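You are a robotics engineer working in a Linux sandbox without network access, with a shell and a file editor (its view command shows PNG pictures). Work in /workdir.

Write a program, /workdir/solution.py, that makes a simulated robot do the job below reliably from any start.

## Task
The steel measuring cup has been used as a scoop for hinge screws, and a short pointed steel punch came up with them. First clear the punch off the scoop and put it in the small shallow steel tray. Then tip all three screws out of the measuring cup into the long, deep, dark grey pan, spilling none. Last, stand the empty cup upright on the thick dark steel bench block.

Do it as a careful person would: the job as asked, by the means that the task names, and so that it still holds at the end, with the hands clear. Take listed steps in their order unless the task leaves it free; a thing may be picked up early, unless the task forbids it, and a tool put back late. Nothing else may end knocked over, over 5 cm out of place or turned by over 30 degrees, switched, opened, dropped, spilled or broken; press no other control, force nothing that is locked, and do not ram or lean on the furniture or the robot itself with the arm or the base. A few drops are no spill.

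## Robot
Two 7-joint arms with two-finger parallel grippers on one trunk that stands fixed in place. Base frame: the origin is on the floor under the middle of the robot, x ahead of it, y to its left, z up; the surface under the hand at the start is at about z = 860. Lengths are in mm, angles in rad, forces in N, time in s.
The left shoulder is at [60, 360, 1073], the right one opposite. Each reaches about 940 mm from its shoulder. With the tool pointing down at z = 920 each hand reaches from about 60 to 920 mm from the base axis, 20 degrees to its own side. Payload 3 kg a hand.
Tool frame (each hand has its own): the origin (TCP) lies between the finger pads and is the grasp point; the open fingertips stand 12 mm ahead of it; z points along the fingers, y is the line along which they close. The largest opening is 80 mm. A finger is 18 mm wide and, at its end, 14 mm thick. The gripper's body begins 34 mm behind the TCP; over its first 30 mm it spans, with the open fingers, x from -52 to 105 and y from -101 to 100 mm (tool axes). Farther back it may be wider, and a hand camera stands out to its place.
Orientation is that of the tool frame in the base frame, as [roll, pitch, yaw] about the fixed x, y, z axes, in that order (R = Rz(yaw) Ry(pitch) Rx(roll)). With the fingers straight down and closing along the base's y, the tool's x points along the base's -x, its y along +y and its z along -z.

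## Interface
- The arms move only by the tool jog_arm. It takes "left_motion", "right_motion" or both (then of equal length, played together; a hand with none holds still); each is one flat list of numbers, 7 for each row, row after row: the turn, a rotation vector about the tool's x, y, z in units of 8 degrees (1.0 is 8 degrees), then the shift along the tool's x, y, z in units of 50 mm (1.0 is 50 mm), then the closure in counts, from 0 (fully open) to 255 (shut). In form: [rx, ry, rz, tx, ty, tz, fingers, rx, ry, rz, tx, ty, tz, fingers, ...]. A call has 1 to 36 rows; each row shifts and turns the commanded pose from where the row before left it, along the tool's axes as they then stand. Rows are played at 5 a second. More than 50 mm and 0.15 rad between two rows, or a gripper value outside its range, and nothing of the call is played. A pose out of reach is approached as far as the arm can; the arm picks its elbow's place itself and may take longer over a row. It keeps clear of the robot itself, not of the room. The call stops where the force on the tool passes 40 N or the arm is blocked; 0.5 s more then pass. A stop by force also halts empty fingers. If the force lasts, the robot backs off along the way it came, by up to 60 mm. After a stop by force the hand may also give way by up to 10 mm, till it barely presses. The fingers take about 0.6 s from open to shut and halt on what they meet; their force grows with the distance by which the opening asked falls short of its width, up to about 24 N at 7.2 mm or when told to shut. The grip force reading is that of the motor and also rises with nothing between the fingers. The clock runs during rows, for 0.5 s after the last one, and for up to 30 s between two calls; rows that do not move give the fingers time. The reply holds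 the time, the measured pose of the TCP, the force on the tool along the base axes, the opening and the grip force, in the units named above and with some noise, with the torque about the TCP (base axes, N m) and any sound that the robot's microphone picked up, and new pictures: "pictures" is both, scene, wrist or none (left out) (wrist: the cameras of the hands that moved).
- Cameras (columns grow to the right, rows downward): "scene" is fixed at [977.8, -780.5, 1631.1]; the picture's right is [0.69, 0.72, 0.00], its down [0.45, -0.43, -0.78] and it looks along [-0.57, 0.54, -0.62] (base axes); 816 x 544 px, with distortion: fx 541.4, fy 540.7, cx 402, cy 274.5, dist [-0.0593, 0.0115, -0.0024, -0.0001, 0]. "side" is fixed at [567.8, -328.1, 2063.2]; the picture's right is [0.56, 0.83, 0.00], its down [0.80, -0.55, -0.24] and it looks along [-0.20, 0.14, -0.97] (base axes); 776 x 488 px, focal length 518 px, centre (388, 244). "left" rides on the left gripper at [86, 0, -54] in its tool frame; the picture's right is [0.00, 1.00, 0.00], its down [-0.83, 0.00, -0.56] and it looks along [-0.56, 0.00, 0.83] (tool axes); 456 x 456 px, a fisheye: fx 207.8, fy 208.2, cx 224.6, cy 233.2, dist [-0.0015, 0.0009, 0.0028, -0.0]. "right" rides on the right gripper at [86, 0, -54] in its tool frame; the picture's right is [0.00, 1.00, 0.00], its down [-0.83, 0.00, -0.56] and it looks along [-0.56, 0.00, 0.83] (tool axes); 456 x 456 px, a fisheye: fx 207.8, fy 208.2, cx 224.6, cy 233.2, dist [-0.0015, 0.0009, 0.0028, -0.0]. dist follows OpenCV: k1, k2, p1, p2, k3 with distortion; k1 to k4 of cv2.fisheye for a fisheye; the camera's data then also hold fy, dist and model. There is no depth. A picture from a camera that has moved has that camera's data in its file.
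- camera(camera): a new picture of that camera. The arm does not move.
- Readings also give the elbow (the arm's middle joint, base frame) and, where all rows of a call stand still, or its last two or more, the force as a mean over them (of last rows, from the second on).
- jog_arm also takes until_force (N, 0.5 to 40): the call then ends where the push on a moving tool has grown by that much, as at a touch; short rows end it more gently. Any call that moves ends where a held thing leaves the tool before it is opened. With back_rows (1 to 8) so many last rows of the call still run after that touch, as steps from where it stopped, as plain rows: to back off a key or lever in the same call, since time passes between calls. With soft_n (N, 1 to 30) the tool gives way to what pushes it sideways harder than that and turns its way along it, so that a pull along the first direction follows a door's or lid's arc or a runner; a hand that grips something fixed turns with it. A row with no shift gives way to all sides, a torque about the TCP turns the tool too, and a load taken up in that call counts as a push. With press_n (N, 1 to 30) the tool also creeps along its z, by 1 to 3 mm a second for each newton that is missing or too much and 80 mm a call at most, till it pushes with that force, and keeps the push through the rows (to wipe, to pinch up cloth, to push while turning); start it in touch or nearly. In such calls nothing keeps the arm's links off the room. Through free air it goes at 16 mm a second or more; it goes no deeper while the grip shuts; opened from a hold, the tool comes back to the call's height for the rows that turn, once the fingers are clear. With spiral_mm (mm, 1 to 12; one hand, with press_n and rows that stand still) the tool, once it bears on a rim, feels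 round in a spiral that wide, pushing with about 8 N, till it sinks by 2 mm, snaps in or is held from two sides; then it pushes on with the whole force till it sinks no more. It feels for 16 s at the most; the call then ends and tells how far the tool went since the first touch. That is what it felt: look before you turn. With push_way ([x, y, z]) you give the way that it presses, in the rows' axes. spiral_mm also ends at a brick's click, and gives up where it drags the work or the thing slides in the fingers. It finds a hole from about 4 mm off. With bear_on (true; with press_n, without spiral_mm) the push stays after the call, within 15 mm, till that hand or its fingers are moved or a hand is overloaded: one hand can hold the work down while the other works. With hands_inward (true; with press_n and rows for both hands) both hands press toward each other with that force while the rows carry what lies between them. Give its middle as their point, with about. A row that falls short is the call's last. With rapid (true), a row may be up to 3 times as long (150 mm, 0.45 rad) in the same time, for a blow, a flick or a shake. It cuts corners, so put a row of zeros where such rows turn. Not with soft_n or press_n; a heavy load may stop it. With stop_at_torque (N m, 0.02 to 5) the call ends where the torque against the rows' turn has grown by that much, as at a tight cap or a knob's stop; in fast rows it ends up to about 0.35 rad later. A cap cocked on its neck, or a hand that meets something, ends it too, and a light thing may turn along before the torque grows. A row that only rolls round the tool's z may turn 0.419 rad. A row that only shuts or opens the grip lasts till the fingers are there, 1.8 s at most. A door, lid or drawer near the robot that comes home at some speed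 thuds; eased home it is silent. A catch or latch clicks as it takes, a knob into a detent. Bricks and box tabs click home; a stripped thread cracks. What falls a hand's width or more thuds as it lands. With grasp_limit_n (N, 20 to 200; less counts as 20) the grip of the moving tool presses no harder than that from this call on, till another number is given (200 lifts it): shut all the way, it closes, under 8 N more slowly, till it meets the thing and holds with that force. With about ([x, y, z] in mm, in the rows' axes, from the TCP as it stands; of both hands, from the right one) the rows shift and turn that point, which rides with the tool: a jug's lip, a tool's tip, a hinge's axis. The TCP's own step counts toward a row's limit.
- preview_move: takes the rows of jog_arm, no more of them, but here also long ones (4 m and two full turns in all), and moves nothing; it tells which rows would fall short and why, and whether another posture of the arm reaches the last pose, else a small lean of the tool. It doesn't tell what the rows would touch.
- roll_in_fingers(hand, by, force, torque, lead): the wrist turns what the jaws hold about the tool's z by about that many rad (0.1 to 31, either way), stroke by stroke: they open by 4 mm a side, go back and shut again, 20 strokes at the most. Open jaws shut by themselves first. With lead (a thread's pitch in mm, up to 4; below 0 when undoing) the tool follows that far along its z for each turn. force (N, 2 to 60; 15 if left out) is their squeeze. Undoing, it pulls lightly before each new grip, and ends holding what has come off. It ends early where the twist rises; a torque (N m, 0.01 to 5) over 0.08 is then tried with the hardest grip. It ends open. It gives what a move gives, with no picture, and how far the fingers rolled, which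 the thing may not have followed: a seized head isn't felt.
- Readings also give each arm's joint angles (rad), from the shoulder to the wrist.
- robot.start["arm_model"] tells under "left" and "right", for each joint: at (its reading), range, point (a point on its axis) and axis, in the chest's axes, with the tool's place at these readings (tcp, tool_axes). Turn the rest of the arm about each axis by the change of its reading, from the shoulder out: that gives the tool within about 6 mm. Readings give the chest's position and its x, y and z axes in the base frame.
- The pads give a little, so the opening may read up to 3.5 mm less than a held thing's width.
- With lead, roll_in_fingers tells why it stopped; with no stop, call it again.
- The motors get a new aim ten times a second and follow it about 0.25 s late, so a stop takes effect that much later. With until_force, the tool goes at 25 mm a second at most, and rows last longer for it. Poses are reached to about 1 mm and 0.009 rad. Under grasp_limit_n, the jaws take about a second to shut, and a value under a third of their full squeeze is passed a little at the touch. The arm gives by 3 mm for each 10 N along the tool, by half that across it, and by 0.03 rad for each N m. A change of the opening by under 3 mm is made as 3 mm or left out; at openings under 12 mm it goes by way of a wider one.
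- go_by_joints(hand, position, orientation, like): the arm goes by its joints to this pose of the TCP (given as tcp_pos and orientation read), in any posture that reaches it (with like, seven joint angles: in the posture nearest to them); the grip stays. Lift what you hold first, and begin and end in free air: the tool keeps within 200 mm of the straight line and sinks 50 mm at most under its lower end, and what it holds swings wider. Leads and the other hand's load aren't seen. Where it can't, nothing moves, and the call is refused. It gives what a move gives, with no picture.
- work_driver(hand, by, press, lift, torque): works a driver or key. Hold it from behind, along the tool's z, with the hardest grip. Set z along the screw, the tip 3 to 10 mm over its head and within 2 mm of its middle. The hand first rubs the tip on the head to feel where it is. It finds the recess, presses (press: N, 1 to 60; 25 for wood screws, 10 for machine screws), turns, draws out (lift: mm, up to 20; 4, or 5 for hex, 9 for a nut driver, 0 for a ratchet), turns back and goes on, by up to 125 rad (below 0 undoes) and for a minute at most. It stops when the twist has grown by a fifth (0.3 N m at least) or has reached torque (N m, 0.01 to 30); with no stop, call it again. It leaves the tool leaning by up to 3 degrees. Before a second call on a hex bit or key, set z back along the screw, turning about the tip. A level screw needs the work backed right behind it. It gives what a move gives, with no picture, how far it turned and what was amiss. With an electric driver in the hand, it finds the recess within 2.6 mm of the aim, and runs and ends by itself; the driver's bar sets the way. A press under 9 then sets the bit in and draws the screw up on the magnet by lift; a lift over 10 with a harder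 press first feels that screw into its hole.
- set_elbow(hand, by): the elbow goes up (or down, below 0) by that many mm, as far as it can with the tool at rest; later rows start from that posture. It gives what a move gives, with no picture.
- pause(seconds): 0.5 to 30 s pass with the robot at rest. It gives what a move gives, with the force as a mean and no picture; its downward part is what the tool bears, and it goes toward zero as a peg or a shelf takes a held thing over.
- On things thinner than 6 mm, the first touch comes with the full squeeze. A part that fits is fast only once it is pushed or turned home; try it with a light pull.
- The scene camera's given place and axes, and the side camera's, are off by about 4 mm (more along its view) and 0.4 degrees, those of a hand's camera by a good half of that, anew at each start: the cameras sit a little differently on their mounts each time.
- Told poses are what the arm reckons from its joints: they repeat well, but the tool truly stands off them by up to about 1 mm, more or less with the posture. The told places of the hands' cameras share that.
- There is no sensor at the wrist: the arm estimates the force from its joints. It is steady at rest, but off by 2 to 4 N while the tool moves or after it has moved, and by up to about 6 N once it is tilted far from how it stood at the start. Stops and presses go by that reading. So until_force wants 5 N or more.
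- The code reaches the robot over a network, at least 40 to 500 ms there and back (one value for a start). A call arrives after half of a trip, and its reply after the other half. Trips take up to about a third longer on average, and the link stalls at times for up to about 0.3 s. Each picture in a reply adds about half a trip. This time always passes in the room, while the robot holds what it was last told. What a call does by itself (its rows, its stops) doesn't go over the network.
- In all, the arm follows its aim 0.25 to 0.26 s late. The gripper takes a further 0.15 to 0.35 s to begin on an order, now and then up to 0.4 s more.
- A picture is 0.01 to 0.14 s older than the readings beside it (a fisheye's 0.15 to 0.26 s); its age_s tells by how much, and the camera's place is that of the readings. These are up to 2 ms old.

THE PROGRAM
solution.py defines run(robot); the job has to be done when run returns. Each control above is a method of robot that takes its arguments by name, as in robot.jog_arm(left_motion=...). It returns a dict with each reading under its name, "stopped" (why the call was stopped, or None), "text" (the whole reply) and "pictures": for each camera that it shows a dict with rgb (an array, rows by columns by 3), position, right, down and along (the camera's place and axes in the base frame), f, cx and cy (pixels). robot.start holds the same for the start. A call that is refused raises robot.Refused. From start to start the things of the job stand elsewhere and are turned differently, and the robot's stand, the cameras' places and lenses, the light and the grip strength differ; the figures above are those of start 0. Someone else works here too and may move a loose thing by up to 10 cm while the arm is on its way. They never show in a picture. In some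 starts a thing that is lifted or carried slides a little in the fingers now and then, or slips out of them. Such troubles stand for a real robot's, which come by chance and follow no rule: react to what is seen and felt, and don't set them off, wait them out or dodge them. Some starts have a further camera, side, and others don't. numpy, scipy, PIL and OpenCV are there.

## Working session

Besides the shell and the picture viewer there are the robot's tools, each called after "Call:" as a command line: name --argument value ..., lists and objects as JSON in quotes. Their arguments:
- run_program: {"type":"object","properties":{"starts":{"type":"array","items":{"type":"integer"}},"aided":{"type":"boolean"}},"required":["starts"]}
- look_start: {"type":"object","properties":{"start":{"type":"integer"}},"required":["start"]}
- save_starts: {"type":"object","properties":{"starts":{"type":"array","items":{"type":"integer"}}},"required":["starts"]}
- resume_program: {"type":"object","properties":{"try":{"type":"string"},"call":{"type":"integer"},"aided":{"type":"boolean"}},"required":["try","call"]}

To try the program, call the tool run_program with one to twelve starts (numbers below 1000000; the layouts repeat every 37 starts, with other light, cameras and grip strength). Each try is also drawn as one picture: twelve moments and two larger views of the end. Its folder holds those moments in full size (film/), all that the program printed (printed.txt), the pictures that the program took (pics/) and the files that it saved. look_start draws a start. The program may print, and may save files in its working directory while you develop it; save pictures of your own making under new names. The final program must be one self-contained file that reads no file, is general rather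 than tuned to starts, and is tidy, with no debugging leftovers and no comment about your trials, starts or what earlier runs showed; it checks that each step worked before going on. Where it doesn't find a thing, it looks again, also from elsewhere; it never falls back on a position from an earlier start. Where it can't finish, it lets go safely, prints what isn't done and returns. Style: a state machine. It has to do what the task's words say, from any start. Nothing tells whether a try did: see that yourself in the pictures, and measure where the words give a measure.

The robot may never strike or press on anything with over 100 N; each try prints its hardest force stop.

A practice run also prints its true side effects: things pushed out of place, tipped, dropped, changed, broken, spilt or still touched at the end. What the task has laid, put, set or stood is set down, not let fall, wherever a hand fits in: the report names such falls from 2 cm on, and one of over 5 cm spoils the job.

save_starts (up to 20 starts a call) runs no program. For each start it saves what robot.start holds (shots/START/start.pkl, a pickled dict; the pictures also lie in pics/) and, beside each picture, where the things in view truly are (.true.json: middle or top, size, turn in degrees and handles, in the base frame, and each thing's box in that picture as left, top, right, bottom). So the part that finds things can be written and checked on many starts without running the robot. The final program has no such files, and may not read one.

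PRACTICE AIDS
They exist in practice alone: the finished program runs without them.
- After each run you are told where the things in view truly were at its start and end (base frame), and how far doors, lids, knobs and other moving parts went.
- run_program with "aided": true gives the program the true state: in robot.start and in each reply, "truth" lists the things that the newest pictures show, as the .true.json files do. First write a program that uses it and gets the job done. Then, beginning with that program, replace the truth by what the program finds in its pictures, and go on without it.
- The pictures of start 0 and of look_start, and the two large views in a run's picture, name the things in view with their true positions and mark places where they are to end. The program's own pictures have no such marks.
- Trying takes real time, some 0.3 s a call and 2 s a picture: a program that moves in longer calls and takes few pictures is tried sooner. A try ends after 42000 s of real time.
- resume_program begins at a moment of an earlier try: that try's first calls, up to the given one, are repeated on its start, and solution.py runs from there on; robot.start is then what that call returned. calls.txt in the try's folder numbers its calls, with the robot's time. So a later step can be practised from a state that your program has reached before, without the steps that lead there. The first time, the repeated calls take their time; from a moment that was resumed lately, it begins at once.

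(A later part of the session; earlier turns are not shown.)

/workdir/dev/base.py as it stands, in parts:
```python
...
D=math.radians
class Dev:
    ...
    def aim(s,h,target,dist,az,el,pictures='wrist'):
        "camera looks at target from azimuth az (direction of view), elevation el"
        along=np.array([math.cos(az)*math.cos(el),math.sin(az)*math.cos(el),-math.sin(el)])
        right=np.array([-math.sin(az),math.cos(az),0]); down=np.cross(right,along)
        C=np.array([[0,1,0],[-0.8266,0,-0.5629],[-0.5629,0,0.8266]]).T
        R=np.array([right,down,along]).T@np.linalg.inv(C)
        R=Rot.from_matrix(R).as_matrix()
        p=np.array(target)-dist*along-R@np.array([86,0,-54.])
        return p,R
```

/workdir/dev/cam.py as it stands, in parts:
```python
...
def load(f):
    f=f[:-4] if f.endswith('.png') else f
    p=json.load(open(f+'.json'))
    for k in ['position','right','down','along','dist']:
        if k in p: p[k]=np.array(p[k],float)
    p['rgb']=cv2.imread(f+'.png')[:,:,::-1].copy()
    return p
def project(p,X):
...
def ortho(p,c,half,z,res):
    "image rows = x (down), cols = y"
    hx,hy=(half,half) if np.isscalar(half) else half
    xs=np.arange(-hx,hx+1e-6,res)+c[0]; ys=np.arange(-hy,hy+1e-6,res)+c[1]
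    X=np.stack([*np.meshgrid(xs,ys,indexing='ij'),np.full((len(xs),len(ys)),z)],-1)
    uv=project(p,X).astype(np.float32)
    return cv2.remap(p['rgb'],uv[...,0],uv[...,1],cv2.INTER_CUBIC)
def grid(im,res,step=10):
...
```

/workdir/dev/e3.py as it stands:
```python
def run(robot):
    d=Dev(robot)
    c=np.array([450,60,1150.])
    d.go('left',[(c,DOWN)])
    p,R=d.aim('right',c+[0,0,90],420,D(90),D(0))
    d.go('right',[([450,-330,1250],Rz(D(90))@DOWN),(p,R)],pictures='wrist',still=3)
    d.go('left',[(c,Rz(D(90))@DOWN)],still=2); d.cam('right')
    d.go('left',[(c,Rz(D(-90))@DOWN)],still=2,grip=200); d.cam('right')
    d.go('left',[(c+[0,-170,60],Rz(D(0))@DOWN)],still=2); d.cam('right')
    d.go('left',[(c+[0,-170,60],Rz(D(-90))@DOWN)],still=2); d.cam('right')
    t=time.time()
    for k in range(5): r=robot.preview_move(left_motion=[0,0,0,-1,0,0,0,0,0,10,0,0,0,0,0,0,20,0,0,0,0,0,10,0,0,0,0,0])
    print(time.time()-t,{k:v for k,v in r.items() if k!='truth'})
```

Call:
run_program --starts '[4]'

```text
start 4: the program crashed; ended at 2 s after 1 calls; force stops 0; side effects: none; picture: runs/005_start4/film.png
truly, at the start (base frame, mm): centre punch middle [401.0, 249.0, 918.0], turned -91.0 degrees; screw tray middle [682.0, -38.0, 869.0], turned 166.0 degrees; measuring cup middle [400.0, 292.0, 886.0], turned 90.0 degrees; degreasing pan middle [333.0, -18.0, 895.0], turned 49.0 degrees; hinge screw middle [390.0, 262.0, 870.0], turned -90.0 degrees; steel bench block middle [347.0, -388.0, 885.0], turned 129.0 degrees; locker box door stop middle [783.0, 208.0, 985.0], turned to 40.0 degrees (shut -45.0, open 60.0); left fixing tab middle [872.0, 170.0, 1125.0], turned to 50.0 degrees (shut 0.0, open 60.0); right fixing tab middle [872.0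, -60.0, 1125.0], turned to 50.0 degrees (shut 0.0, open 60.0); screwdriver middle [607.0, -206.0, 872.0], turned -10.0 degrees; locker box door panel middle [635.0, 276.0, 870.0], turned -92.0 degrees; locker box hinge middle [784.0, -55.0, 985.0], turned to 0.0 degrees (shut 0.0, open 95.0); steel offcut middle [525.0, -397.0, 866.0], turned -85.0 degrees; ball-peen hammer middle [674.0, -296.0, 873.0], turned -2.0 degrees; sanding block middle [620.0, 550.0, 875.0], turned -5.0 degrees
truly, at the end (base frame, mm): centre punch middle [401.0, 249.0, 918.0], turned -91.0 degrees; screw tray middle [682.0, -38.0, 869.0], turned 166.0 degrees; measuring cup middle [400.0, 292.0, 886.0], turned 90.0 degrees; degreasing pan middle [333.0, -18.0, 895.0], turned 49.0 degrees; hinge screw middle [390.0, 262.0, 870.0], turned -90.0 degrees; steel bench block middle [347.0, -388.0, 885.0], turned 129.0 degrees; spare locker key middle [560.0, 65.0, 862.0], turned -20.0 degrees; right fixing tab middle [872.0, -60.0, 1125.0], turned to 50.0 degrees (shut 0.0, open 60.0); screwdriver middle [607.0, -206.0, 872.0], turned -10.0 degrees; locker box hinge middle [784.0, -55.0, 985.0], turned to 0.0 degrees (shut 0.0, open 95.0); locker box door stop middle [783.0, 208.0, 985.0], turned to 40.0 degrees (shut -45.0, open 60.0); steel offcut middle [525.0, -397.0, 866.0], turned -85.0 degrees; locker box door panel middle [635.0, 276.0, 870.0], turned -92.0 degrees; ball-peen hammer middle [674.0, -296.0, 873.0], turned -2.0 degrees; left fixing tab middle [872.0, 170.0, 1125.0], turned to 50.0 degrees (shut 0.0, open 60.0); middle bench drawer middle [445.0, -75.0, 728.0], slid to 0.0 (shut 0.0, open 320.0)
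truly, parts that move: locker box door stop turns from -45 (shut) to 60 (open) degrees: 40 at the start, 40 to 40 on the way, 40 at the end; left fixing tab turns from 0 (shut) to 60 (open) degrees: 50 at the start, 50 to 50 on the way, 50 at the end; right fixing tab turns from 0 (shut) to 60 (open) degrees: 50 at the start, 50 to 50 on the way, 50 at the end; locker box hinge turns from 0 (shut) to 95 (open) degrees: 0 at the start, 0 to 0 on the way, 0 at the end; middle bench drawer slides from 0 (shut) to 320 (open) mm: 0 at the start, 0 to 0 on the way, 0 at the end
t=2.3 left err [-0.2 -0.3  0.1] [0.002 0.    0.002] F [0.9, 0.1, -0.1] T [-0.22, 0.33, 0.01] open 80.1 0.1 q [0.269, -0.229, 0.356, 2.103, 0.082, 1.257, 0.592]
Traceback (most recent call last):
  File "solution.py", line 67, in run
    p,R=d.aim('right',c+[0,0,90],420,D(90),D(0))
        ~~~~~^^^^^^^^^^^^^^^^^^^^^^^^^^^^^^^^^^^
  File "solution.py", line 60, in aim
    R=Rot.from_matrix(R).as_matrix()
      ~~~~~~~~~~~~~~~^^^
  File "scipy/spatial/transform/_rotation.pyx", line 1143, in scipy.spatial.transform._rotation.Rotation.from_matrix
ValueError: Non-positive determinant (left-handed or null coordinate frame) in rotation matrix 0: [[-3.44634117e-17 -1.00000000e+00  5.06083783e-17]
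 [-5.62830226e-01  6.12323400e-17  8.26497539e-01]
 [ 8.26497539e-01  0.00000000e+00  5.62830226e-01]].
```

```bash
cd /workdir; sed -i 's/down=np.cross(right,along)/down=np.cross(along,right)/; s/right=np.array(\[-math.sin(az),math.cos(az),0\])/right=np.array([-math.sin(az),math.cos(az),0])/' dev/base.py; cat dev/base.py dev/e3.py > solution.py; python3 - <<'E'
import sys; sys.path.insert(0,'dev')
from base import *
print(Dev.aim(None,'right',[450,60,1240],420,D(90),0))
E
```

```text
(array([ 450.        , -266.95996691, 1280.688478  ]), array([[-1.24900090e-16, -1.00000000e+00,  1.66533454e-16],
       [-5.62865112e-01,  2.08166817e-16,  8.26548768e-01],
       [-8.26548768e-01,  5.55111512e-17, -5.62865112e-01]]))
```

Call:
run_program --starts '[4]' --aided true

```text
start 4: the program ran to its end; ended at 28 s after 15 calls; force stops 0; side effects: none; picture: runs/006_start4/film.png
truly, at the start (base frame, mm): centre punch middle [401.0, 249.0, 918.0], turned -91.0 degrees; screw tray middle [682.0, -38.0, 869.0], turned 166.0 degrees; measuring cup middle [400.0, 292.0, 886.0], turned 90.0 degrees; degreasing pan middle [333.0, -18.0, 895.0], turned 49.0 degrees; hinge screw middle [390.0, 262.0, 870.0], turned -90.0 degrees; steel bench block middle [347.0, -388.0, 885.0], turned 129.0 degrees; locker box door stop middle [783.0, 208.0, 985.0], turned to 40.0 degrees (shut -45.0, open 60.0); left fixing tab middle [872.0, 170.0, 1125.0], turned to 50.0 degrees (shut 0.0, open 60.0); right fixing tab middle [872.0, -60.0, 1125.0], turned to 50.0 degrees (shut 0.0, open 60.0); screwdriver middle [607.0, -206.0, 872.0], turned -10.0 degrees; locker box door panel middle [635.0, 276.0, 870.0], turned -92.0 degrees; locker box hinge middle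 [784.0, -55.0, 985.0], turned to 0.0 degrees (shut 0.0, open 95.0); steel offcut middle [525.0, -397.0, 866.0], turned -85.0 degrees; ball-peen hammer middle [674.0, -296.0, 873.0], turned -2.0 degrees; sanding block middle [620.0, 550.0, 875.0], turned -5.0 degrees
truly, at the end (base frame, mm): centre punch middle [401.0, 249.0, 918.0], turned -91.0 degrees; screw tray middle [682.0, -38.0, 869.0], turned 166.0 degrees; measuring cup middle [400.0, 292.0, 886.0], turned 90.0 degrees; degreasing pan middle [333.0, -18.0, 895.0], turned 49.0 degrees; hinge screw middle [390.0, 262.0, 870.0], turned -90.0 degrees; steel bench block middle [347.0, -388.0, 885.0], turned 129.0 degrees; screwdriver middle [607.0, -206.0, 872.0], turned -10.0 degrees; spare locker key middle [560.0, 65.0, 862.0], turned -20.0 degrees; locker box hinge middle [784.0, -55.0, 985.0], turned to 0.0 degrees (shut 0.0, open 95.0); right fixing tab middle [872.0, -60.0, 1125.0], turned to 50.0 degrees (shut 0.0, open 60.0); steel offcut middle [525.0, -397.0, 866.0], turned -85.0 degrees
truly, parts that move: locker box door stop turns from -45 (shut) to 60 (open) degrees: 40 at the start, 40 to 40 on the way, 40 at the end; left fixing tab turns from 0 (shut) to 60 (open) degrees: 50 at the start, 50 to 50 on the way, 50 at the end; right fixing tab turns from 0 (shut) to 60 (open) degrees: 50 at the start, 50 to 50 on the way, 50 at the end; locker box hinge turns from 0 (shut) to 95 (open) degrees: 0 at the start, 0 to 0 on the way, 0 at the end; middle bench drawer slides from 0 (shut) to 320 (open) mm: 0 at the start, 0 to 0 on the way, 0 at the end
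t=2.2 left err [-0.4 -0.6 -0.3] [0.002 0.    0.002] F [1.0, 0.1, -0.1] T [-0.19, 0.31, 0.02] open 80.1 0.1 q [0.269, -0.229, 0.356, 2.103, 0.082, 1.255, 0.593]
t=7.8 right err [ 0.8 -0.7 -0.1] [0.001 0.002 0.003] F [0.4, -2.5, 0.2] T [0.33, 0.08, -0.06] open 80.1 0.1 q [0.426, -0.588, -0.464, 2.251, 0.73, 1.44, -1.649]
t=11.8 left err [-0.8  0.2  0.6] [-0.    -0.001 -0.002] F [0.0, -0.1, 0.7] T [0.01, -0.03, -0.09] open 80.1 0.0 q [-0.127, -0.291, 0.707, 2.101, 0.195, 1.271, 2.068]
t=18.2 left err [-0.3 -0.3  0.1] [-0.004  0.     0.005] F [0.4, 0.0, 0.3] T [-0.1, 0.08, -0.23] open 17.1 0.0 q [0.265, -0.232, 0.358, 2.105, 0.089, 1.251, -0.979]
t=22.4 left err [-0.5  0.1 -0.6] [ 0.007  0.002 -0.002] F [-0.4, -0.6, 0.9] T [-0.03, 0.09, -0.26] open 17.1 0.1 q [0.389, 0.19, 0.553, 1.499, -0.103, 1.485, 0.942]
t=26.4 left err [-0.8 -0.4 -0.2] [-0.002  0.002  0.   ] F [0.5, -1.4, -0.1] T [-0.04, 0.12, -0.2] open 17.1 0.1 q [0.291, 0.199, 0.663, 1.504, -0.12, 1.48, -0.614]
2.948751449584961 {'stopped': None, 'text': 'left hand would fall short: row 3, 4 (row 3: joint 7 at its end (1 is at the shoulder); short by 0.0 mm and 0.628 rad; another posture of the arm reaches the last pose)', 'left hand would fall short': 'row 3, 4 (row 3: joint 7 at its end (1 is at the shoulder); short by 0.0 mm and 0.628 rad; another posture of the arm reaches the last pose)', 'pictures': {}}
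```

```bash
cd /workdir; ls runs/006_start4/pics/*.png; python3 - <<'E'
import sys; sys.path.insert(0,'dev')
from cam import *
fs=sorted(glob.glob('runs/006_start4/pics/*_right.png'))[1:]
ims=[]
for f,c in zip(fs,[(450,60,1150)]*3+[(450,-110,1210)]*2):
    p=load(f); res=0.8
    xs=np.arange(-160,160.1,res)+c[0]; zs=np.arange(400,-40.1,-res)+c[2]
    Z,X=np.meshgrid(zs,xs,indexing='ij'); uv=project(p,np.stack([X,np.full_like(X,c[1]),Z],-1)).astype(np.float32)
    im=cv2.remap(p['rgb'],uv[...,0],uv[...,1],cv2.INTER_CUBIC)
    for x in range(-150,151,50): im[::5,int((x+160)/res)]=(255,255,0)
    for z in range(0,400,50): im[int((400-z)/res),::5]=(255,255,0)
    ims.append(im)
cv2.imwrite('/tmp/a.png',np.hstack(ims)[:,:,::-1])
E
```

```text
runs/006_start4/pics/000_left.png
runs/006_start4/pics/000_right.png
runs/006_start4/pics/000_scene.png
runs/006_start4/pics/000_side.png
runs/006_start4/pics/002_right.png
runs/006_start4/pics/005_right.png
runs/006_start4/pics/008_right.png
runs/006_start4/pics/010_right.png
runs/006_start4/pics/013_right.png
```

View /tmp/a.png

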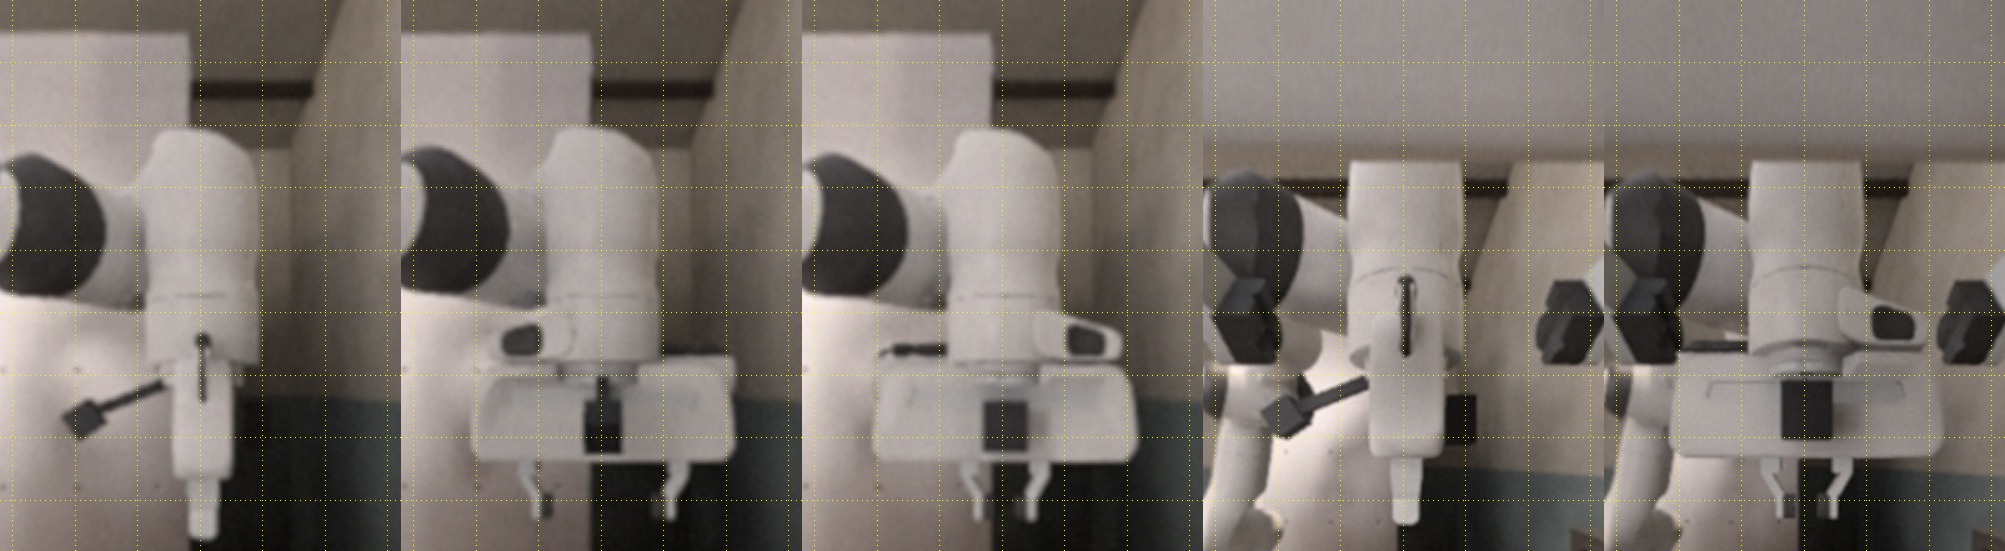

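```bash
cd /workdir; cat > dev/core.py <<'E'
import math
from dataclasses import dataclass

import cv2
import numpy as np
from scipy import ndimage, optimize
from scipy.spatial.transform import Rotation

deg = math.radians

# Sizes of the parts, mm.
BENCH = 860.0
SIZE = {"tray": (120.0, 90.0, 18.0), "pan": (250.0, 130.0, 70.0), "block": (160.0, 110.0, 50.0)}
CUP_RADIUS, CUP_HEIGHT = 39.0, 52.0
HANDLE_FROM, HANDLE_TO, HANDLE_WIDTH = 42.0, 124.0, 18.0
PUNCH_LENGTH, PUNCH_RADIUS = 114.0, 7.5

DOWN = np.diag([-1.0, 1.0, -1.0])
CAMERA_AT = np.array([86.0, 0.0, -54.0])


def wrap(angle):
    return (angle + np.pi) % (2 * np.pi) - np.pi


def heading(yaw):
    return np.array([math.cos(yaw), math.sin(yaw), 0.0])


def turn(axis, angle):
    """Rotation matrices about one unit axis, for an angle or an array of angles."""
    k = np.cross(np.eye(3), axis)
    angle = np.asarray(angle, float)[..., None, None]
    return np.eye(3) + np.sin(angle) * k + (1 - np.cos(angle)) * (k @ k)


def attitude(yaw, pitch):
    return turn((0, 0, 1), yaw) @ turn((0, 1, 0), pitch)


def tool_axes(pose):
    """A pose is (x, y, z, yaw, pitch): the line of closing always stays level."""
    pose = np.asarray(pose, float)
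    return attitude(pose[..., 3], pose[..., 4]) @ DOWN


def shifted(pose, x=0.0, y=0.0, z=0.0):
    return np.asarray(pose, float) + (x, y, z, 0, 0)


def at_height(pose, z):
    return shifted(pose, z=z - pose[2])


@dataclass
class Thing:
    """Where a thing is: the middle of its top outline (of the punch: of its axis) and its turn."""
    at: np.ndarray
    yaw: float
    score: float = 1.0


# Balls (x, y, z, radius) that fill out the hand, in the tool frame.
HAND_BALLS = np.array(
    [(0, y, z, 22) for y in (-82, -50, -17, 17, 50, 82) for z in (-54, -88)]
    + [(-36, 0, -60, 22), (96, 0, -65, 19), (58, 0, -82, 10)]
    + [(0, 0, z, 48) for z in (-150, -205, -255)], float)


def box_distance(points, box):
    """Distance of points from an upright box (x, y, yaw, half length, half width, top)."""
    x, y, yaw, half_length, half_width, top = box
    dx, dy = points[..., 0] - x, points[..., 1] - y
    c, s = math.cos(yaw), math.sin(yaw)
    out = np.stack([abs(c * dx + s * dy) - half_length, abs(c * dy - s * dx) - half_width,
                    points[..., 2] - top], -1)
    return np.linalg.norm(np.maximum(out, 0), axis=-1) + np.minimum(out.max(-1), 0)


class Kinematics:
    """One arm's joints, for judging many candidate paths at once."""

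    def __init__(self, start, side):
        model = start["arm_model"][side]
        chest, origin = np.array(start["chest axes"]).T, np.array(start["chest position"])
        self.rest = np.array(model["at"])
        self.low, self.high = np.array(model["range"]).T
        self.points = np.array(model["point"]) @ chest.T + origin
        axes = np.array(model["axis"]) @ chest.T
        self.axes = axes / np.linalg.norm(axes, axis=1, keepdims=True)
        self.tcp = chest @ model["tcp"] + origin
        self.tool = Rotation.from_matrix(chest @ np.array(model["tool_axes"]).T).as_matrix()
        self.shoulder = self.points[0]

    def forward(self, q):
        rot, shift = np.tile(np.eye(3), (len(q), 1, 1)), np.zeros((len(q), 3))
        points, axes = [], []
        for i in range(7):
            points.append(rot @ self.points[i] + shift)
            axes.append(rot @ self.axes[i])
            rot = rot @ turn(self.axes[i], q[:, i] - self.rest[i])
            shift = points[-1] - rot @ self.points[i]
        return rot @ self.tcp + shift, rot @ self.tool, np.stack(points, 1), np.stack(axes, 1)

    def follow(self, q, poses):
        """Tracks paths of poses (n, steps, 5) from joints q: joints, joint places and misses, mm."""
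        lever = 250.0
        q = np.array(np.broadcast_to(q, (len(poses), 7)))
        wanted = tool_axes(poses)
        joints, places, misses = [], [], []
        for k in range(poses.shape[1]):
            for attempt in range(4):
                tcp, tool, points, axes = self.forward(q)
                twist = np.cross(tool, wanted[:, k], axis=1).sum(2) / 2
                miss = np.hstack([poses[:, k, :3] - tcp, lever * twist])
                if attempt == 3:
                    break
                jacobian = np.concatenate([np.cross(axes, tcp[:, None] - points), lever * axes], 2)
                gram = np.einsum("nji,njk->nik", jacobian, jacobian) + 100 * np.eye(6)
                step = jacobian @ np.linalg.solve(gram, miss[..., None])
                q = np.clip(q + np.clip(step[..., 0], -0.3, 0.3), self.low, self.high)
            joints.append(q)
            places.append(points)
            misses.append(np.linalg.norm(miss, axis=1))
        return np.stack(joints, 1), np.stack(places, 1), np.stack(misses, 1)
E
python3 - <<'E'
import sys,re,pickle; sys.path.insert(0,'dev')
from core import *
s=pickle.load(open('shots/0/start.pkl','rb'))
K=Kinematics(s,'left'); prev=None
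# compare min-norm tracking with what the arm did
Q=[eval(m[1]) for l in open('runs/004_start0/printed.txt') if (m:=re.match(r't=\S+ left err.* q (\[.*\])',l))]
Q=np.array(Q); p,R,P,A=K.forward(Q)
yaw=np.arctan2(-R[:,0,1],R[:,1,1]); z=R[:,:,2]; pit=np.arctan2(-(z[:,0]*np.cos(yaw)+z[:,1]*np.sin(yaw)),-z[:,2])
poses=np.c_[p,yaw,pit]
q=Q[0]
np.set_printoptions(suppress=True,linewidth=200,precision=2)
for k in range(1,len(Q)):
    path=np.linspace(poses[k-1],poses[k],9)[None,1:]
    J,PL,M=K.follow(q,path); q=J[0,-1]
    print(k,np.degrees(poses[k,3:]).round(),Q[k],P[k,3].round(),'| mine',q,PL[0,-1,3].round(),M.max().round(1))
E
```

```text
1 [-0.  0.] [ 0.19 -0.19  0.1   2.72  0.03  0.61  0.26] [  79.  348. 1399.] | mine [ 0.19 -0.19  0.1   2.72  0.03  0.61  0.26] [  79.  348. 1399.] 0.0
2 [-0.  0.] [ 0.19 -0.27  0.09  2.7   0.04  0.71  0.25] [  55.  353. 1400.] | mine [ 0.19 -0.27  0.09  2.7   0.04  0.71  0.25] [  55.  353. 1400.] 0.0
3 [ 0. -0.] [ 0.19 -0.41  0.09  2.62  0.04  0.93  0.26] [   9.  362. 1396.] | mine [ 0.2  -0.41  0.09  2.62  0.04  0.92  0.26] [   9.  363. 1396.] 0.0
4 [47.  0.] [ 0.45  0.82  0.18  1.21 -0.14  1.12  1.46] [ 312.  221. 1228.] | mine [ 0.45  0.82  0.19  1.22 -0.15  1.12  1.46] [ 311.  222. 1229.] 0.0
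5 [47.  0.] [ 0.45  0.86  0.17  1.25 -0.15  1.04  1.47] [ 317.  219. 1218.] | mine [ 0.45  0.87  0.18  1.24 -0.15  1.05  1.47] [ 318.  219. 1216.] 0.0
6 [47.  0.] [ 0.46  0.89  0.17  1.23 -0.15  1.03  1.46] [ 320.  217. 1210.] | mine [ 0.45  0.89  0.18  1.24 -0.16  1.03  1.46] [ 320.  218. 1210.] 0.0
7 [47. -0.] [ 0.46  0.84  0.17  1.24 -0.15  1.08  1.46] [ 313.  219. 1223.] | mine [ 0.45  0.84  0.18  1.24 -0.16  1.08  1.47] [ 314.  220. 1223.] 0.0
8 [47. -0.] [ 0.47  0.75  0.17  1.11 -0.12  1.29  1.45] [ 298.  224. 1250.] | mine [ 0.46  0.75  0.19  1.1  -0.14  1.3   1.46] [ 300.  225. 1249.] 0.0
9 [90. 45.] [-0.03 -0.22 -0.21  2.6   0.81  1.14  0.85] [  69.  377. 1399.] | mine [-0.23 -0.22 -0.01  2.6   0.85  1.17  0.82] [  72.  364. 1400.] 0.0
10 [90. 45.] [-0.01 -0.09 -0.21  2.63  0.91  1.03  0.7 ] [ 112.  378. 1395.] | mine [-0.21 -0.09 -0.    2.62  0.92  1.05  0.69] [ 113.  372. 1395.] 0.0
11 [90. 45.] [ 0.02 -0.03 -0.17  2.63  0.99  0.99  0.66] [ 131.  373. 1392.] | mine [-0.18 -0.03  0.03  2.63  1.    0.99  0.65] [ 131.  371. 1392.] 0.0
12 [90. 45.] [ 0.01 -0.09 -0.18  2.63  0.94  1.02  0.72] [ 113.  374. 1395.] | mine [-0.19 -0.09  0.02  2.63  0.95  1.03  0.7 ] [ 114.  368. 1395.] 0.0
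13 [90. 45.] [-0.01 -0.29 -0.17  2.62  0.82  1.14  0.91] [  47.  374. 1399.] | mine [-0.21 -0.28  0.01  2.61  0.86  1.18  0.88] [  51.  357. 1400.] 0.0
14 [66. 45.] [ 0.27 -0.05  0.11  2.37  0.93  1.1   0.95] [ 122.  334. 1393.] | mine [ 0.07 -0.05  0.3   2.37  0.93  1.11  0.95] [ 122.  331. 1393.] 0.0
15 [66. 15.] [ 0.3  -0.16  0.26  2.35  0.37  0.95  1.48] [  80.  332. 1398.] | mine [ 0.1  -0.18  0.45  2.35  0.41  0.96  1.46] [  74.  323. 1397.] 0.0
16 [ 66. -15.] [ 0.31 -0.09  0.47  2.2  -0.23  1.13  2.03] [  92.  311. 1395.] | mine [ 0.09 -0.11  0.68  2.2  -0.2   1.12  2.01] [  86.  306. 1394.] 0.0
17 [ 67. -35.] [-0.87 -0.37  1.72  2.06 -0.2   1.29  2.06] [  41.  212. 1364.] | mine [ 0.24  0.11  0.74  2.02 -0.58  1.44  2.08] [ 138.  283. 1381.] 67.4
18 [ 66. -50.] [-0.92 -0.68  1.78  1.93 -0.14  1.42  1.98] [  -4.  142. 1308.] | mine [ 0.79  0.24  0.31  1.87 -0.7   1.68  2.08] [ 148.  235. 1361.] 86.0
19 [ 66. -60.] [-0.94 -0.89  1.79  1.83 -0.11  1.52  1.93] [ -25.  105. 1259.] | mine [ 1.39  0.36 -0.29  1.78 -0.67  1.75  2.08] [ 116.  182. 1341.] 85.5
20 [ 66. -70.] [-0.96 -1.09  1.78  1.74 -0.09  1.61  1.86] [ -38.   78. 1205.] | mine [ 1.95  0.69 -0.95  1.71 -0.45  1.71  2.08] [  34.  114. 1287.] 69.7
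21 [ 66. -80.] [-0.98 -1.25  1.78  1.65 -0.1   1.68  1.82] [ -42.   61. 1158.] | mine [ 2.01  0.91 -1.05  1.63 -0.41  1.76  2.07] [   7.   80. 1234.] 16.2
22 [66. 45.] [-0.57 -0.11  0.93  2.36  0.98  1.17  0.94] [ 107.  312. 1393.] | mine [ 1.92 -0.97 -1.47  2.43 -0.27  0.8   1.83] [ 225.  573. 1257.] 36.9
23 [90. 45.] [-0.77 -0.08  0.61  2.63  1.    1.05  0.67] [ 123.  355. 1394.] | mine [ 1.27 -1.01 -1.62  2.7  -0.41  0.7   1.68] [  58.  643. 1237.] 0.0
24 [90. 45.] [-0.76 -0.04  0.61  2.63  1.    1.01  0.65] [ 133.  364. 1392.] | mine [ 1.29 -1.01 -1.66  2.7  -0.42  0.67  1.66] [  64.  644. 1235.] 0.0
25 [-0. -0.] [-0.7  -0.03  1.45  2.1   0.03  1.04  0.73] [ 112.  297. 1389.] | mine [ 2.43 -0.63 -1.47  2.06 -0.67  1.23  1.23] [ 249.  415. 1334.] 0.0
```

```bash
cd /workdir; python3 - <<'E'
import sys; sys.path.insert(0,'dev')
from cam import *
s=pickle.load(open('shots/0/start.pkl','rb'))
ims=[grid(ortho(s['pictures'][c],(0,0),(400,600),740,2),2,100) for c in ['scene','side']]
cv2.imwrite('/tmp/a.png',np.hstack(ims)[:,:,::-1])
E
cat > dev/motion.py <<'E'


OPEN_WIDTH = 80.0
# The robot's own post and the two arms' pedestals, as boxes.
TRUNK = [(-20, 0, 0, 45, 45, 2000), (60, 360, 0, 85, 85, 1170), (60, -360, 0, 85, 85, 1170)]
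UNFIT = 50.0


class Trouble(Exception):
    """A step did not go as planned; the state machine takes a fresh look."""


class Arm:
    """One arm of the robot: its readings, its moves and its camera."""

    def __init__(self, robot, side, readings):
        self.robot, self.side, self.readings = robot, side, readings
        self.kinematics = Kinematics(robot.start, side)
        self.closure = 0.0

    def read(self, name):
        return np.array(self.readings[f"{self.side}_{name}"], float)

    @property
    def frame(self):
        return self.read("tcp_pos"), Rotation.from_euler("xyz", self.read("orientation")).as_matrix()

    @property
    def pose(self):
        tcp, axes = self.frame
        yaw = math.atan2(-axes[0, 1], axes[1, 1])
        return np.array([*tcp, yaw, math.atan2(-axes[:, 2] @ heading(yaw), -axes[2, 2])])

    def rows(self, poses):
        tcp, axes = self.frame
        rows = []
        for pose, next_axes in zip(poses, tool_axes(poses)):
            twist = Rotation.from_matrix(axes.T @ next_axes).as_rotvec()
            rows.append([*twist / deg(8), *axes.T @ (pose[:3] - tcp) / 50, self.closure])
            tcp, axes = pose[:3], next_axes
        return rows

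    def play(self, rows, **options):
        """Plays rows and returns why they were stopped, or None."""
        for first in range(0, len(rows), 36):
            motion = [float(value) for row in rows[first:first + 36] for value in row]
            reply = self.robot.jog_arm(**{self.side + "_motion": motion}, pictures="none", **options)
            self.readings.update(reply)
            if reply["stopped"]:
                return reply["stopped"]
        return None

    def move(self, path, pace=40.0, swing=0.13, eased=True, **options):
        """Follows straight legs through the poses of the path, at pace mm and swing rad a row."""
        here, poses = self.pose, []
        for goal in np.atleast_2d(path):
            leg = goal - here
            count = math.ceil(max(np.linalg.norm(leg[:3]) / pace, math.hypot(*leg[3:]) / swing, 0.1))
            parts = (np.arange(count + 1) + 0.5) / count if eased else (np.arange(count) + 1) / count
            poses += [here + min(part, 1) * leg for part in parts]
            here = goal
        return self.play(self.rows(np.array(poses)), **options)

    def go(self, path, **options):
        """As move, but anything short of arriving is trouble."""
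        stopped = self.move(path, **options)
        miss = self.pose - np.atleast_2d(path)[-1]
        if stopped or np.linalg.norm(miss[:3]) > 5 or np.abs(wrap(miss[3:])).max() > 0.05:
            raise Trouble(f"the {self.side} hand did not arrive ({stopped or 'it fell short'})")

    def set_opening(self, width):
        self.closure = 255 * (1 - width / OPEN_WIDTH)
        self.play([[0] * 6 + [self.closure]] * 3)

    def picture(self):
        return self.robot.camera(camera=self.side)["pictures"][self.side]

    def balls(self):
        """Balls (x, y, z, radius) that fill out this arm as it stands."""
        _, _, places, _ = self.kinematics.forward(self.read("joint angles")[None])
        return body_balls(self.pose[None], places)[0]

    def can_follow(self, path):
        reply = self.robot.preview_move(
            **{self.side + "_motion": [float(v) for row in self.rows(self.legs(path)) for v in row]})
        return "fall short" not in reply["text"]

    def legs(self, path):
        """The path with its turns cut small enough to leave no doubt which way round they go."""
        here, poses = self.pose, []
        for goal in path:
            count = math.ceil(max(math.hypot(*(goal - here)[3:]) / 0.8, 0.1))
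            poses += list(np.linspace(here, goal, count + 1)[1:])
            here = goal
        return np.array(poses)


def body_balls(poses, places):
    """Balls of the hand and then of the arm's links, from tool poses and joint places."""
    hand = poses[..., None, :3] + np.einsum("...ij,bj->...bi", tool_axes(poses), HAND_BALLS[:, :3])
    parts = np.linspace(0, 1, 6)[:, None]
    forearm = places[..., 3:4, :] * (1 - parts) + places[..., 4:5, :] * parts
    upper_arm = (places[..., 1:2, :] + places[..., 2:3, :]) / 2
    centres = np.concatenate([hand, forearm, upper_arm], -2)
    radii = np.concatenate([HAND_BALLS[:, 3], np.full(7, 70.0)])
    return np.concatenate([centres, np.broadcast_to(radii[:, None], centres.shape[:-1] + (1,))], -1)


def unwound(paths, yaw):
    """Each path with its yaws running on from the given yaw, once for each way round to its start."""
    paths = np.array(paths, float)
    first = wrap(paths[:, 0, 3] - yaw)
    paths[..., 3] += (yaw + first - paths[:, 0, 3])[:, None]
    other_way = paths.copy()
    other_way[..., 3] -= (2 * np.pi * np.sign(first))[:, None]
    return np.concatenate([paths, other_way])


def path_costs(kinematics, joints, pose, paths, boxes, other_balls):
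    """How awkward each path (n, keys, 5) is for an arm that sets out from the given joints and pose.

    Reach, room to the joints' ends, room to things and to the other arm all count. From UNFIT
    on, a path is not to be taken. Also returns the joints at the paths' ends."""
    keys = np.concatenate([np.broadcast_to(pose, (len(paths), 5))[:, None], paths], 1)
    legs = np.diff(keys, axis=1)
    lengths, turns = np.linalg.norm(legs[..., :3], axis=-1), np.linalg.norm(legs[..., 3:], axis=-1)
    counts = np.ceil(np.maximum(lengths / 60, turns / 0.25).max(0) + 1e-6).astype(int)
    poses = np.concatenate([keys[:, k, None] + legs[:, k, None] * (np.arange(n)[:, None] + 1) / n
                            for k, n in enumerate(counts)], 1)
    q, places, misses = kinematics.follow(joints, poses)

    def shortfall(room, wanted):
        return np.maximum(0, 1 - room / wanted).reshape(len(paths), -1).max(1) ** 2

    balls = body_balls(poses, places)
    centres, radii = balls[..., :3], balls[..., 3]
    hand, links = np.s_[..., :len(HAND_BALLS) - 3], np.s_[..., len(HAND_BALLS) - 3:]
    room = centres[..., 2] - BENCH - radii
    for box in boxes:
        room = np.minimum(room, box_distance(centres, box) - radii)
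    to_trunk = np.min([box_distance(centres, box) for box in TRUNK], 0) - radii
    to_trunk = np.delete(to_trunk, np.s_[len(HAND_BALLS):len(HAND_BALLS) + 2], -1)[..., :-1]
    coarse = balls[..., [0, 10, 13, 16, 17, 18, 20, 22, 23], None, :]
    others = other_balls[[0, 10, 13, 16, 17, 18, 19, 20, 21, 22, 23, 24]]
    to_other = (np.linalg.norm(coarse[..., :3] - others[:, :3], axis=-1) - coarse[..., 3] - others[:, 3])

    cost = 0.001 * lengths.sum(1) + 0.3 * turns.sum(1)
    cost += 2 * UNFIT * (misses.max(1) > 3)
    cost += 80 * shortfall(np.minimum(q - kinematics.low, kinematics.high - q), 0.3)
    cost += 60 * shortfall(q[..., 3] - 0.47, 0.45)
    cost += 80 * shortfall(room[hand], 18) + 80 * shortfall(room[links], 50)
    cost += 80 * shortfall(to_trunk, 60) + 80 * shortfall(to_other, 80)
    return cost, q[:, -1], balls
E
cat > dev/t_plan.py <<'E'
import sys,pickle,json,glob,time
exec(open('dev/core.py').read()+open('dev/motion.py').read())
np.set_printoptions(suppress=True,linewidth=220,precision=2)
def truth(i):
    th={}
    for f in glob.glob(f'shots/{i}/pics/*.true.json'):
        for t in json.load(open(f))['things']: th[t['name']]=t
    T={}
    for n,k in [('tray','screw tray'),('pan','degreasing pan'),('block','steel bench block')]:
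        t=th[k]; T[n]=Thing(np.array([*t['centre'][:2],t['foot_top_z'][1]]),deg(t['yaw']))
    t=th['measuring cup']; T['cup']=Thing(np.array([*t['centre'][:2],912])-42.5*heading(deg(t['yaw'])),deg(t['yaw']))
    t=th['centre punch']; T['punch']=Thing(np.array(t['centre']),deg(t['yaw']+90))
    return T
def boxes(T): return [(*T[n].at[:2],T[n].yaw,SIZE[n][0]/2,SIZE[n][1]/2,T[n].at[2]) for n in SIZE]
LEAN=deg(40)
def cup_pose(at,yaw,tip=0,lean=LEAN): return np.array([*(at+attitude(yaw,-tip)@[68,0,-2]),yaw,lean-tip])
def pour(pan,yaw,tip,z): return cup_pose(np.array([*pan.at[:2],z])-attitude(yaw,-tip)@[-39,0,0],yaw,tip)
if __name__=='__main__':
  for i in range(37):
    s=pickle.load(open(f'shots/{i}/start.pkl','rb')); T=truth(i); B=boxes(T)
    R=type('R',(),{'start':s}); rd=dict(s); L,Rr=Arm(R,'left',rd),Arm(R,'right',rd)
    park=np.array([[[300,-640,1250,-0.8,0]]],float)
    c,qr,b=path_costs(Rr.kinematics,Rr.read('joint angles'),Rr.pose,park,B,L.balls()); ob=b[0,-1]
    g=cup_pose(T['cup'].at,T['cup'].yaw); t0=time.time()
    P=np.array([[shifted(g,z=90),g,shifted(g,z=90)]+[pour(T['pan'],a,deg(t),z) for t,z in [(0,1005),(30,995),(60,975),(90,950),(110,950),(130,950),(90,950),(60,975),(0,1005)]] for a in np.radians(np.arange(-90,150,15))])
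    c,q,b=path_costs(L.kinematics,L.read('joint angles'),L.pose,P,B,ob); k=c.argmin()
    P2=unwound([[cup_pose(T['block'].at+[0,0,100],a),cup_pose(T['block'].at+[0,0,52],a)] for a in np.radians(np.arange(0,360,15))],P[k,-1,3])
    c2,q2,b2=path_costs(L.kinematics,q[k],P[k,-1],P2,B,ob); k2=c2.argmin()
    print(i,'pour az',round(np.degrees(P[k,-1,3])),c[k].round(1),'n ok',(c<10).sum(),'maxy-cup',((b[k,...,1]+b[k,...,3]).max()-T['cup'].at[1]).round(),'| block',round(np.degrees(P2[k2,-1,3])),c2[k2].round(1),'dist',np.linalg.norm(T['block'].at[:2]-[60,360]).round(),round(time.time()-t0,2))
E
python3 dev/t_plan.py
```

```text
0 pour az -75 123.5 n ok 0 maxy-cup 280.0 | block -255 3.3 dist 968.0 0.17
1 pour az -90 110.3 n ok 0 maxy-cup 280.0 | block -270 1.1 dist 802.0 0.17
2 pour az -60 4.0 n ok 1 maxy-cup 280.0 | block -195 1.2 dist 884.0 0.17
3 pour az 60 183.2 n ok 0 maxy-cup 280.0 | block 75 0.4 dist 861.0 0.16
4 pour az -90 135.0 n ok 0 maxy-cup 280.0 | block 60 1.0 dist 801.0 0.16
5 pour az -90 243.2 n ok 0 maxy-cup 280.0 | block -240 1.0 dist 773.0 0.16
6 pour az -90 55.3 n ok 0 maxy-cup 322.0 | block -255 203.6 dist 988.0 0.17
7 pour az -90 4.2 n ok 1 maxy-cup 280.0 | block -270 1.8 dist 782.0 0.17
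8 pour az -90 210.8 n ok 0 maxy-cup 280.0 | block -150 0.6 dist 716.0 0.17
9 pour az -90 63.6 n ok 0 maxy-cup 280.0 | block 30 0.8 dist 684.0 0.17
10 pour az 30 239.9 n ok 0 maxy-cup 280.0 | block 30 0.5 dist 708.0 0.17
11 pour az -30 205.5 n ok 0 maxy-cup 280.0 | block 45 0.7 dist 819.0 0.17
12 pour az -30 231.0 n ok 0 maxy-cup 280.0 | block 30 0.7 dist 785.0 0.17
13 pour az -90 220.7 n ok 0 maxy-cup 280.0 | block -270 20.3 dist 878.0 0.17
14 pour az -75 116.9 n ok 0 maxy-cup 280.0 | block -240 32.3 dist 983.0 0.17
15 pour az -90 238.6 n ok 0 maxy-cup 280.0 | block -270 60.2 dist 940.0 0.17
16 pour az -30 235.5 n ok 0 maxy-cup 280.0 | block -195 181.8 dist 1012.0 0.17
17 pour az -90 57.8 n ok 0 maxy-cup 280.0 | block 60 13.0 dist 882.0 0.17
18 pour az -15 181.3 n ok 0 maxy-cup 280.0 | block -240 1.6 dist 940.0 0.17
19 pour az -30 270.4 n ok 0 maxy-cup 280.0 | block 15 0.5 dist 689.0 0.16
20 pour az 15 218.0 n ok 0 maxy-cup 280.0 | block 45 0.6 dist 819.0 0.16
21 pour az -90 333.1 n ok 0 maxy-cup 280.0 | block 45 1.1 dist 794.0 0.17
22 pour az 30 202.0 n ok 0 maxy-cup 280.0 | block 75 1.1 dist 875.0 0.16
23 pour az -30 341.4 n ok 0 maxy-cup 280.0 | block 30 0.6 dist 750.0 0.16
24 pour az 90 299.0 n ok 0 maxy-cup 345.0 | block -255 192.7 dist 1060.0 0.16
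25 pour az -90 217.4 n ok 0 maxy-cup 326.0 | block 30 0.9 dist 751.0 0.16
26 pour az -90 283.4 n ok 0 maxy-cup 280.0 | block -270 93.9 dist 846.0 0.16
27 pour az -90 198.0 n ok 0 maxy-cup 280.0 | block 60 27.7 dist 907.0 0.16
28 pour az -90 130.7 n ok 0 maxy-cup 280.0 | block 60 5.9 dist 870.0 0.16
29 pour az 0 258.2 n ok 0 maxy-cup 280.0 | block 60 0.8 dist 870.0 0.16
30 pour az -90 223.3 n ok 0 maxy-cup 280.0 | block -270 12.2 dist 851.0 0.16
31 pour az 45 192.8 n ok 0 maxy-cup 280.0 | block 60 0.6 dist 851.0 0.17
32 pour az -45 321.8 n ok 0 maxy-cup 280.0 | block 30 0.7 dist 737.0 0.17
33 pour az -90 59.1 n ok 0 maxy-cup 280.0 | block 60 1.1 dist 842.0 0.18
34 pour az -90 5.2 n ok 1 maxy-cup 280.0 | block -255 2.6 dist 955.0 0.18
35 pour az -45 270.3 n ok 0 maxy-cup 280.0 | block 45 0.7 dist 796.0 0.17
36 pour az -90 76.1 n ok 0 maxy-cup 280.0 | block -270 41.4 dist 947.0 0.17
```

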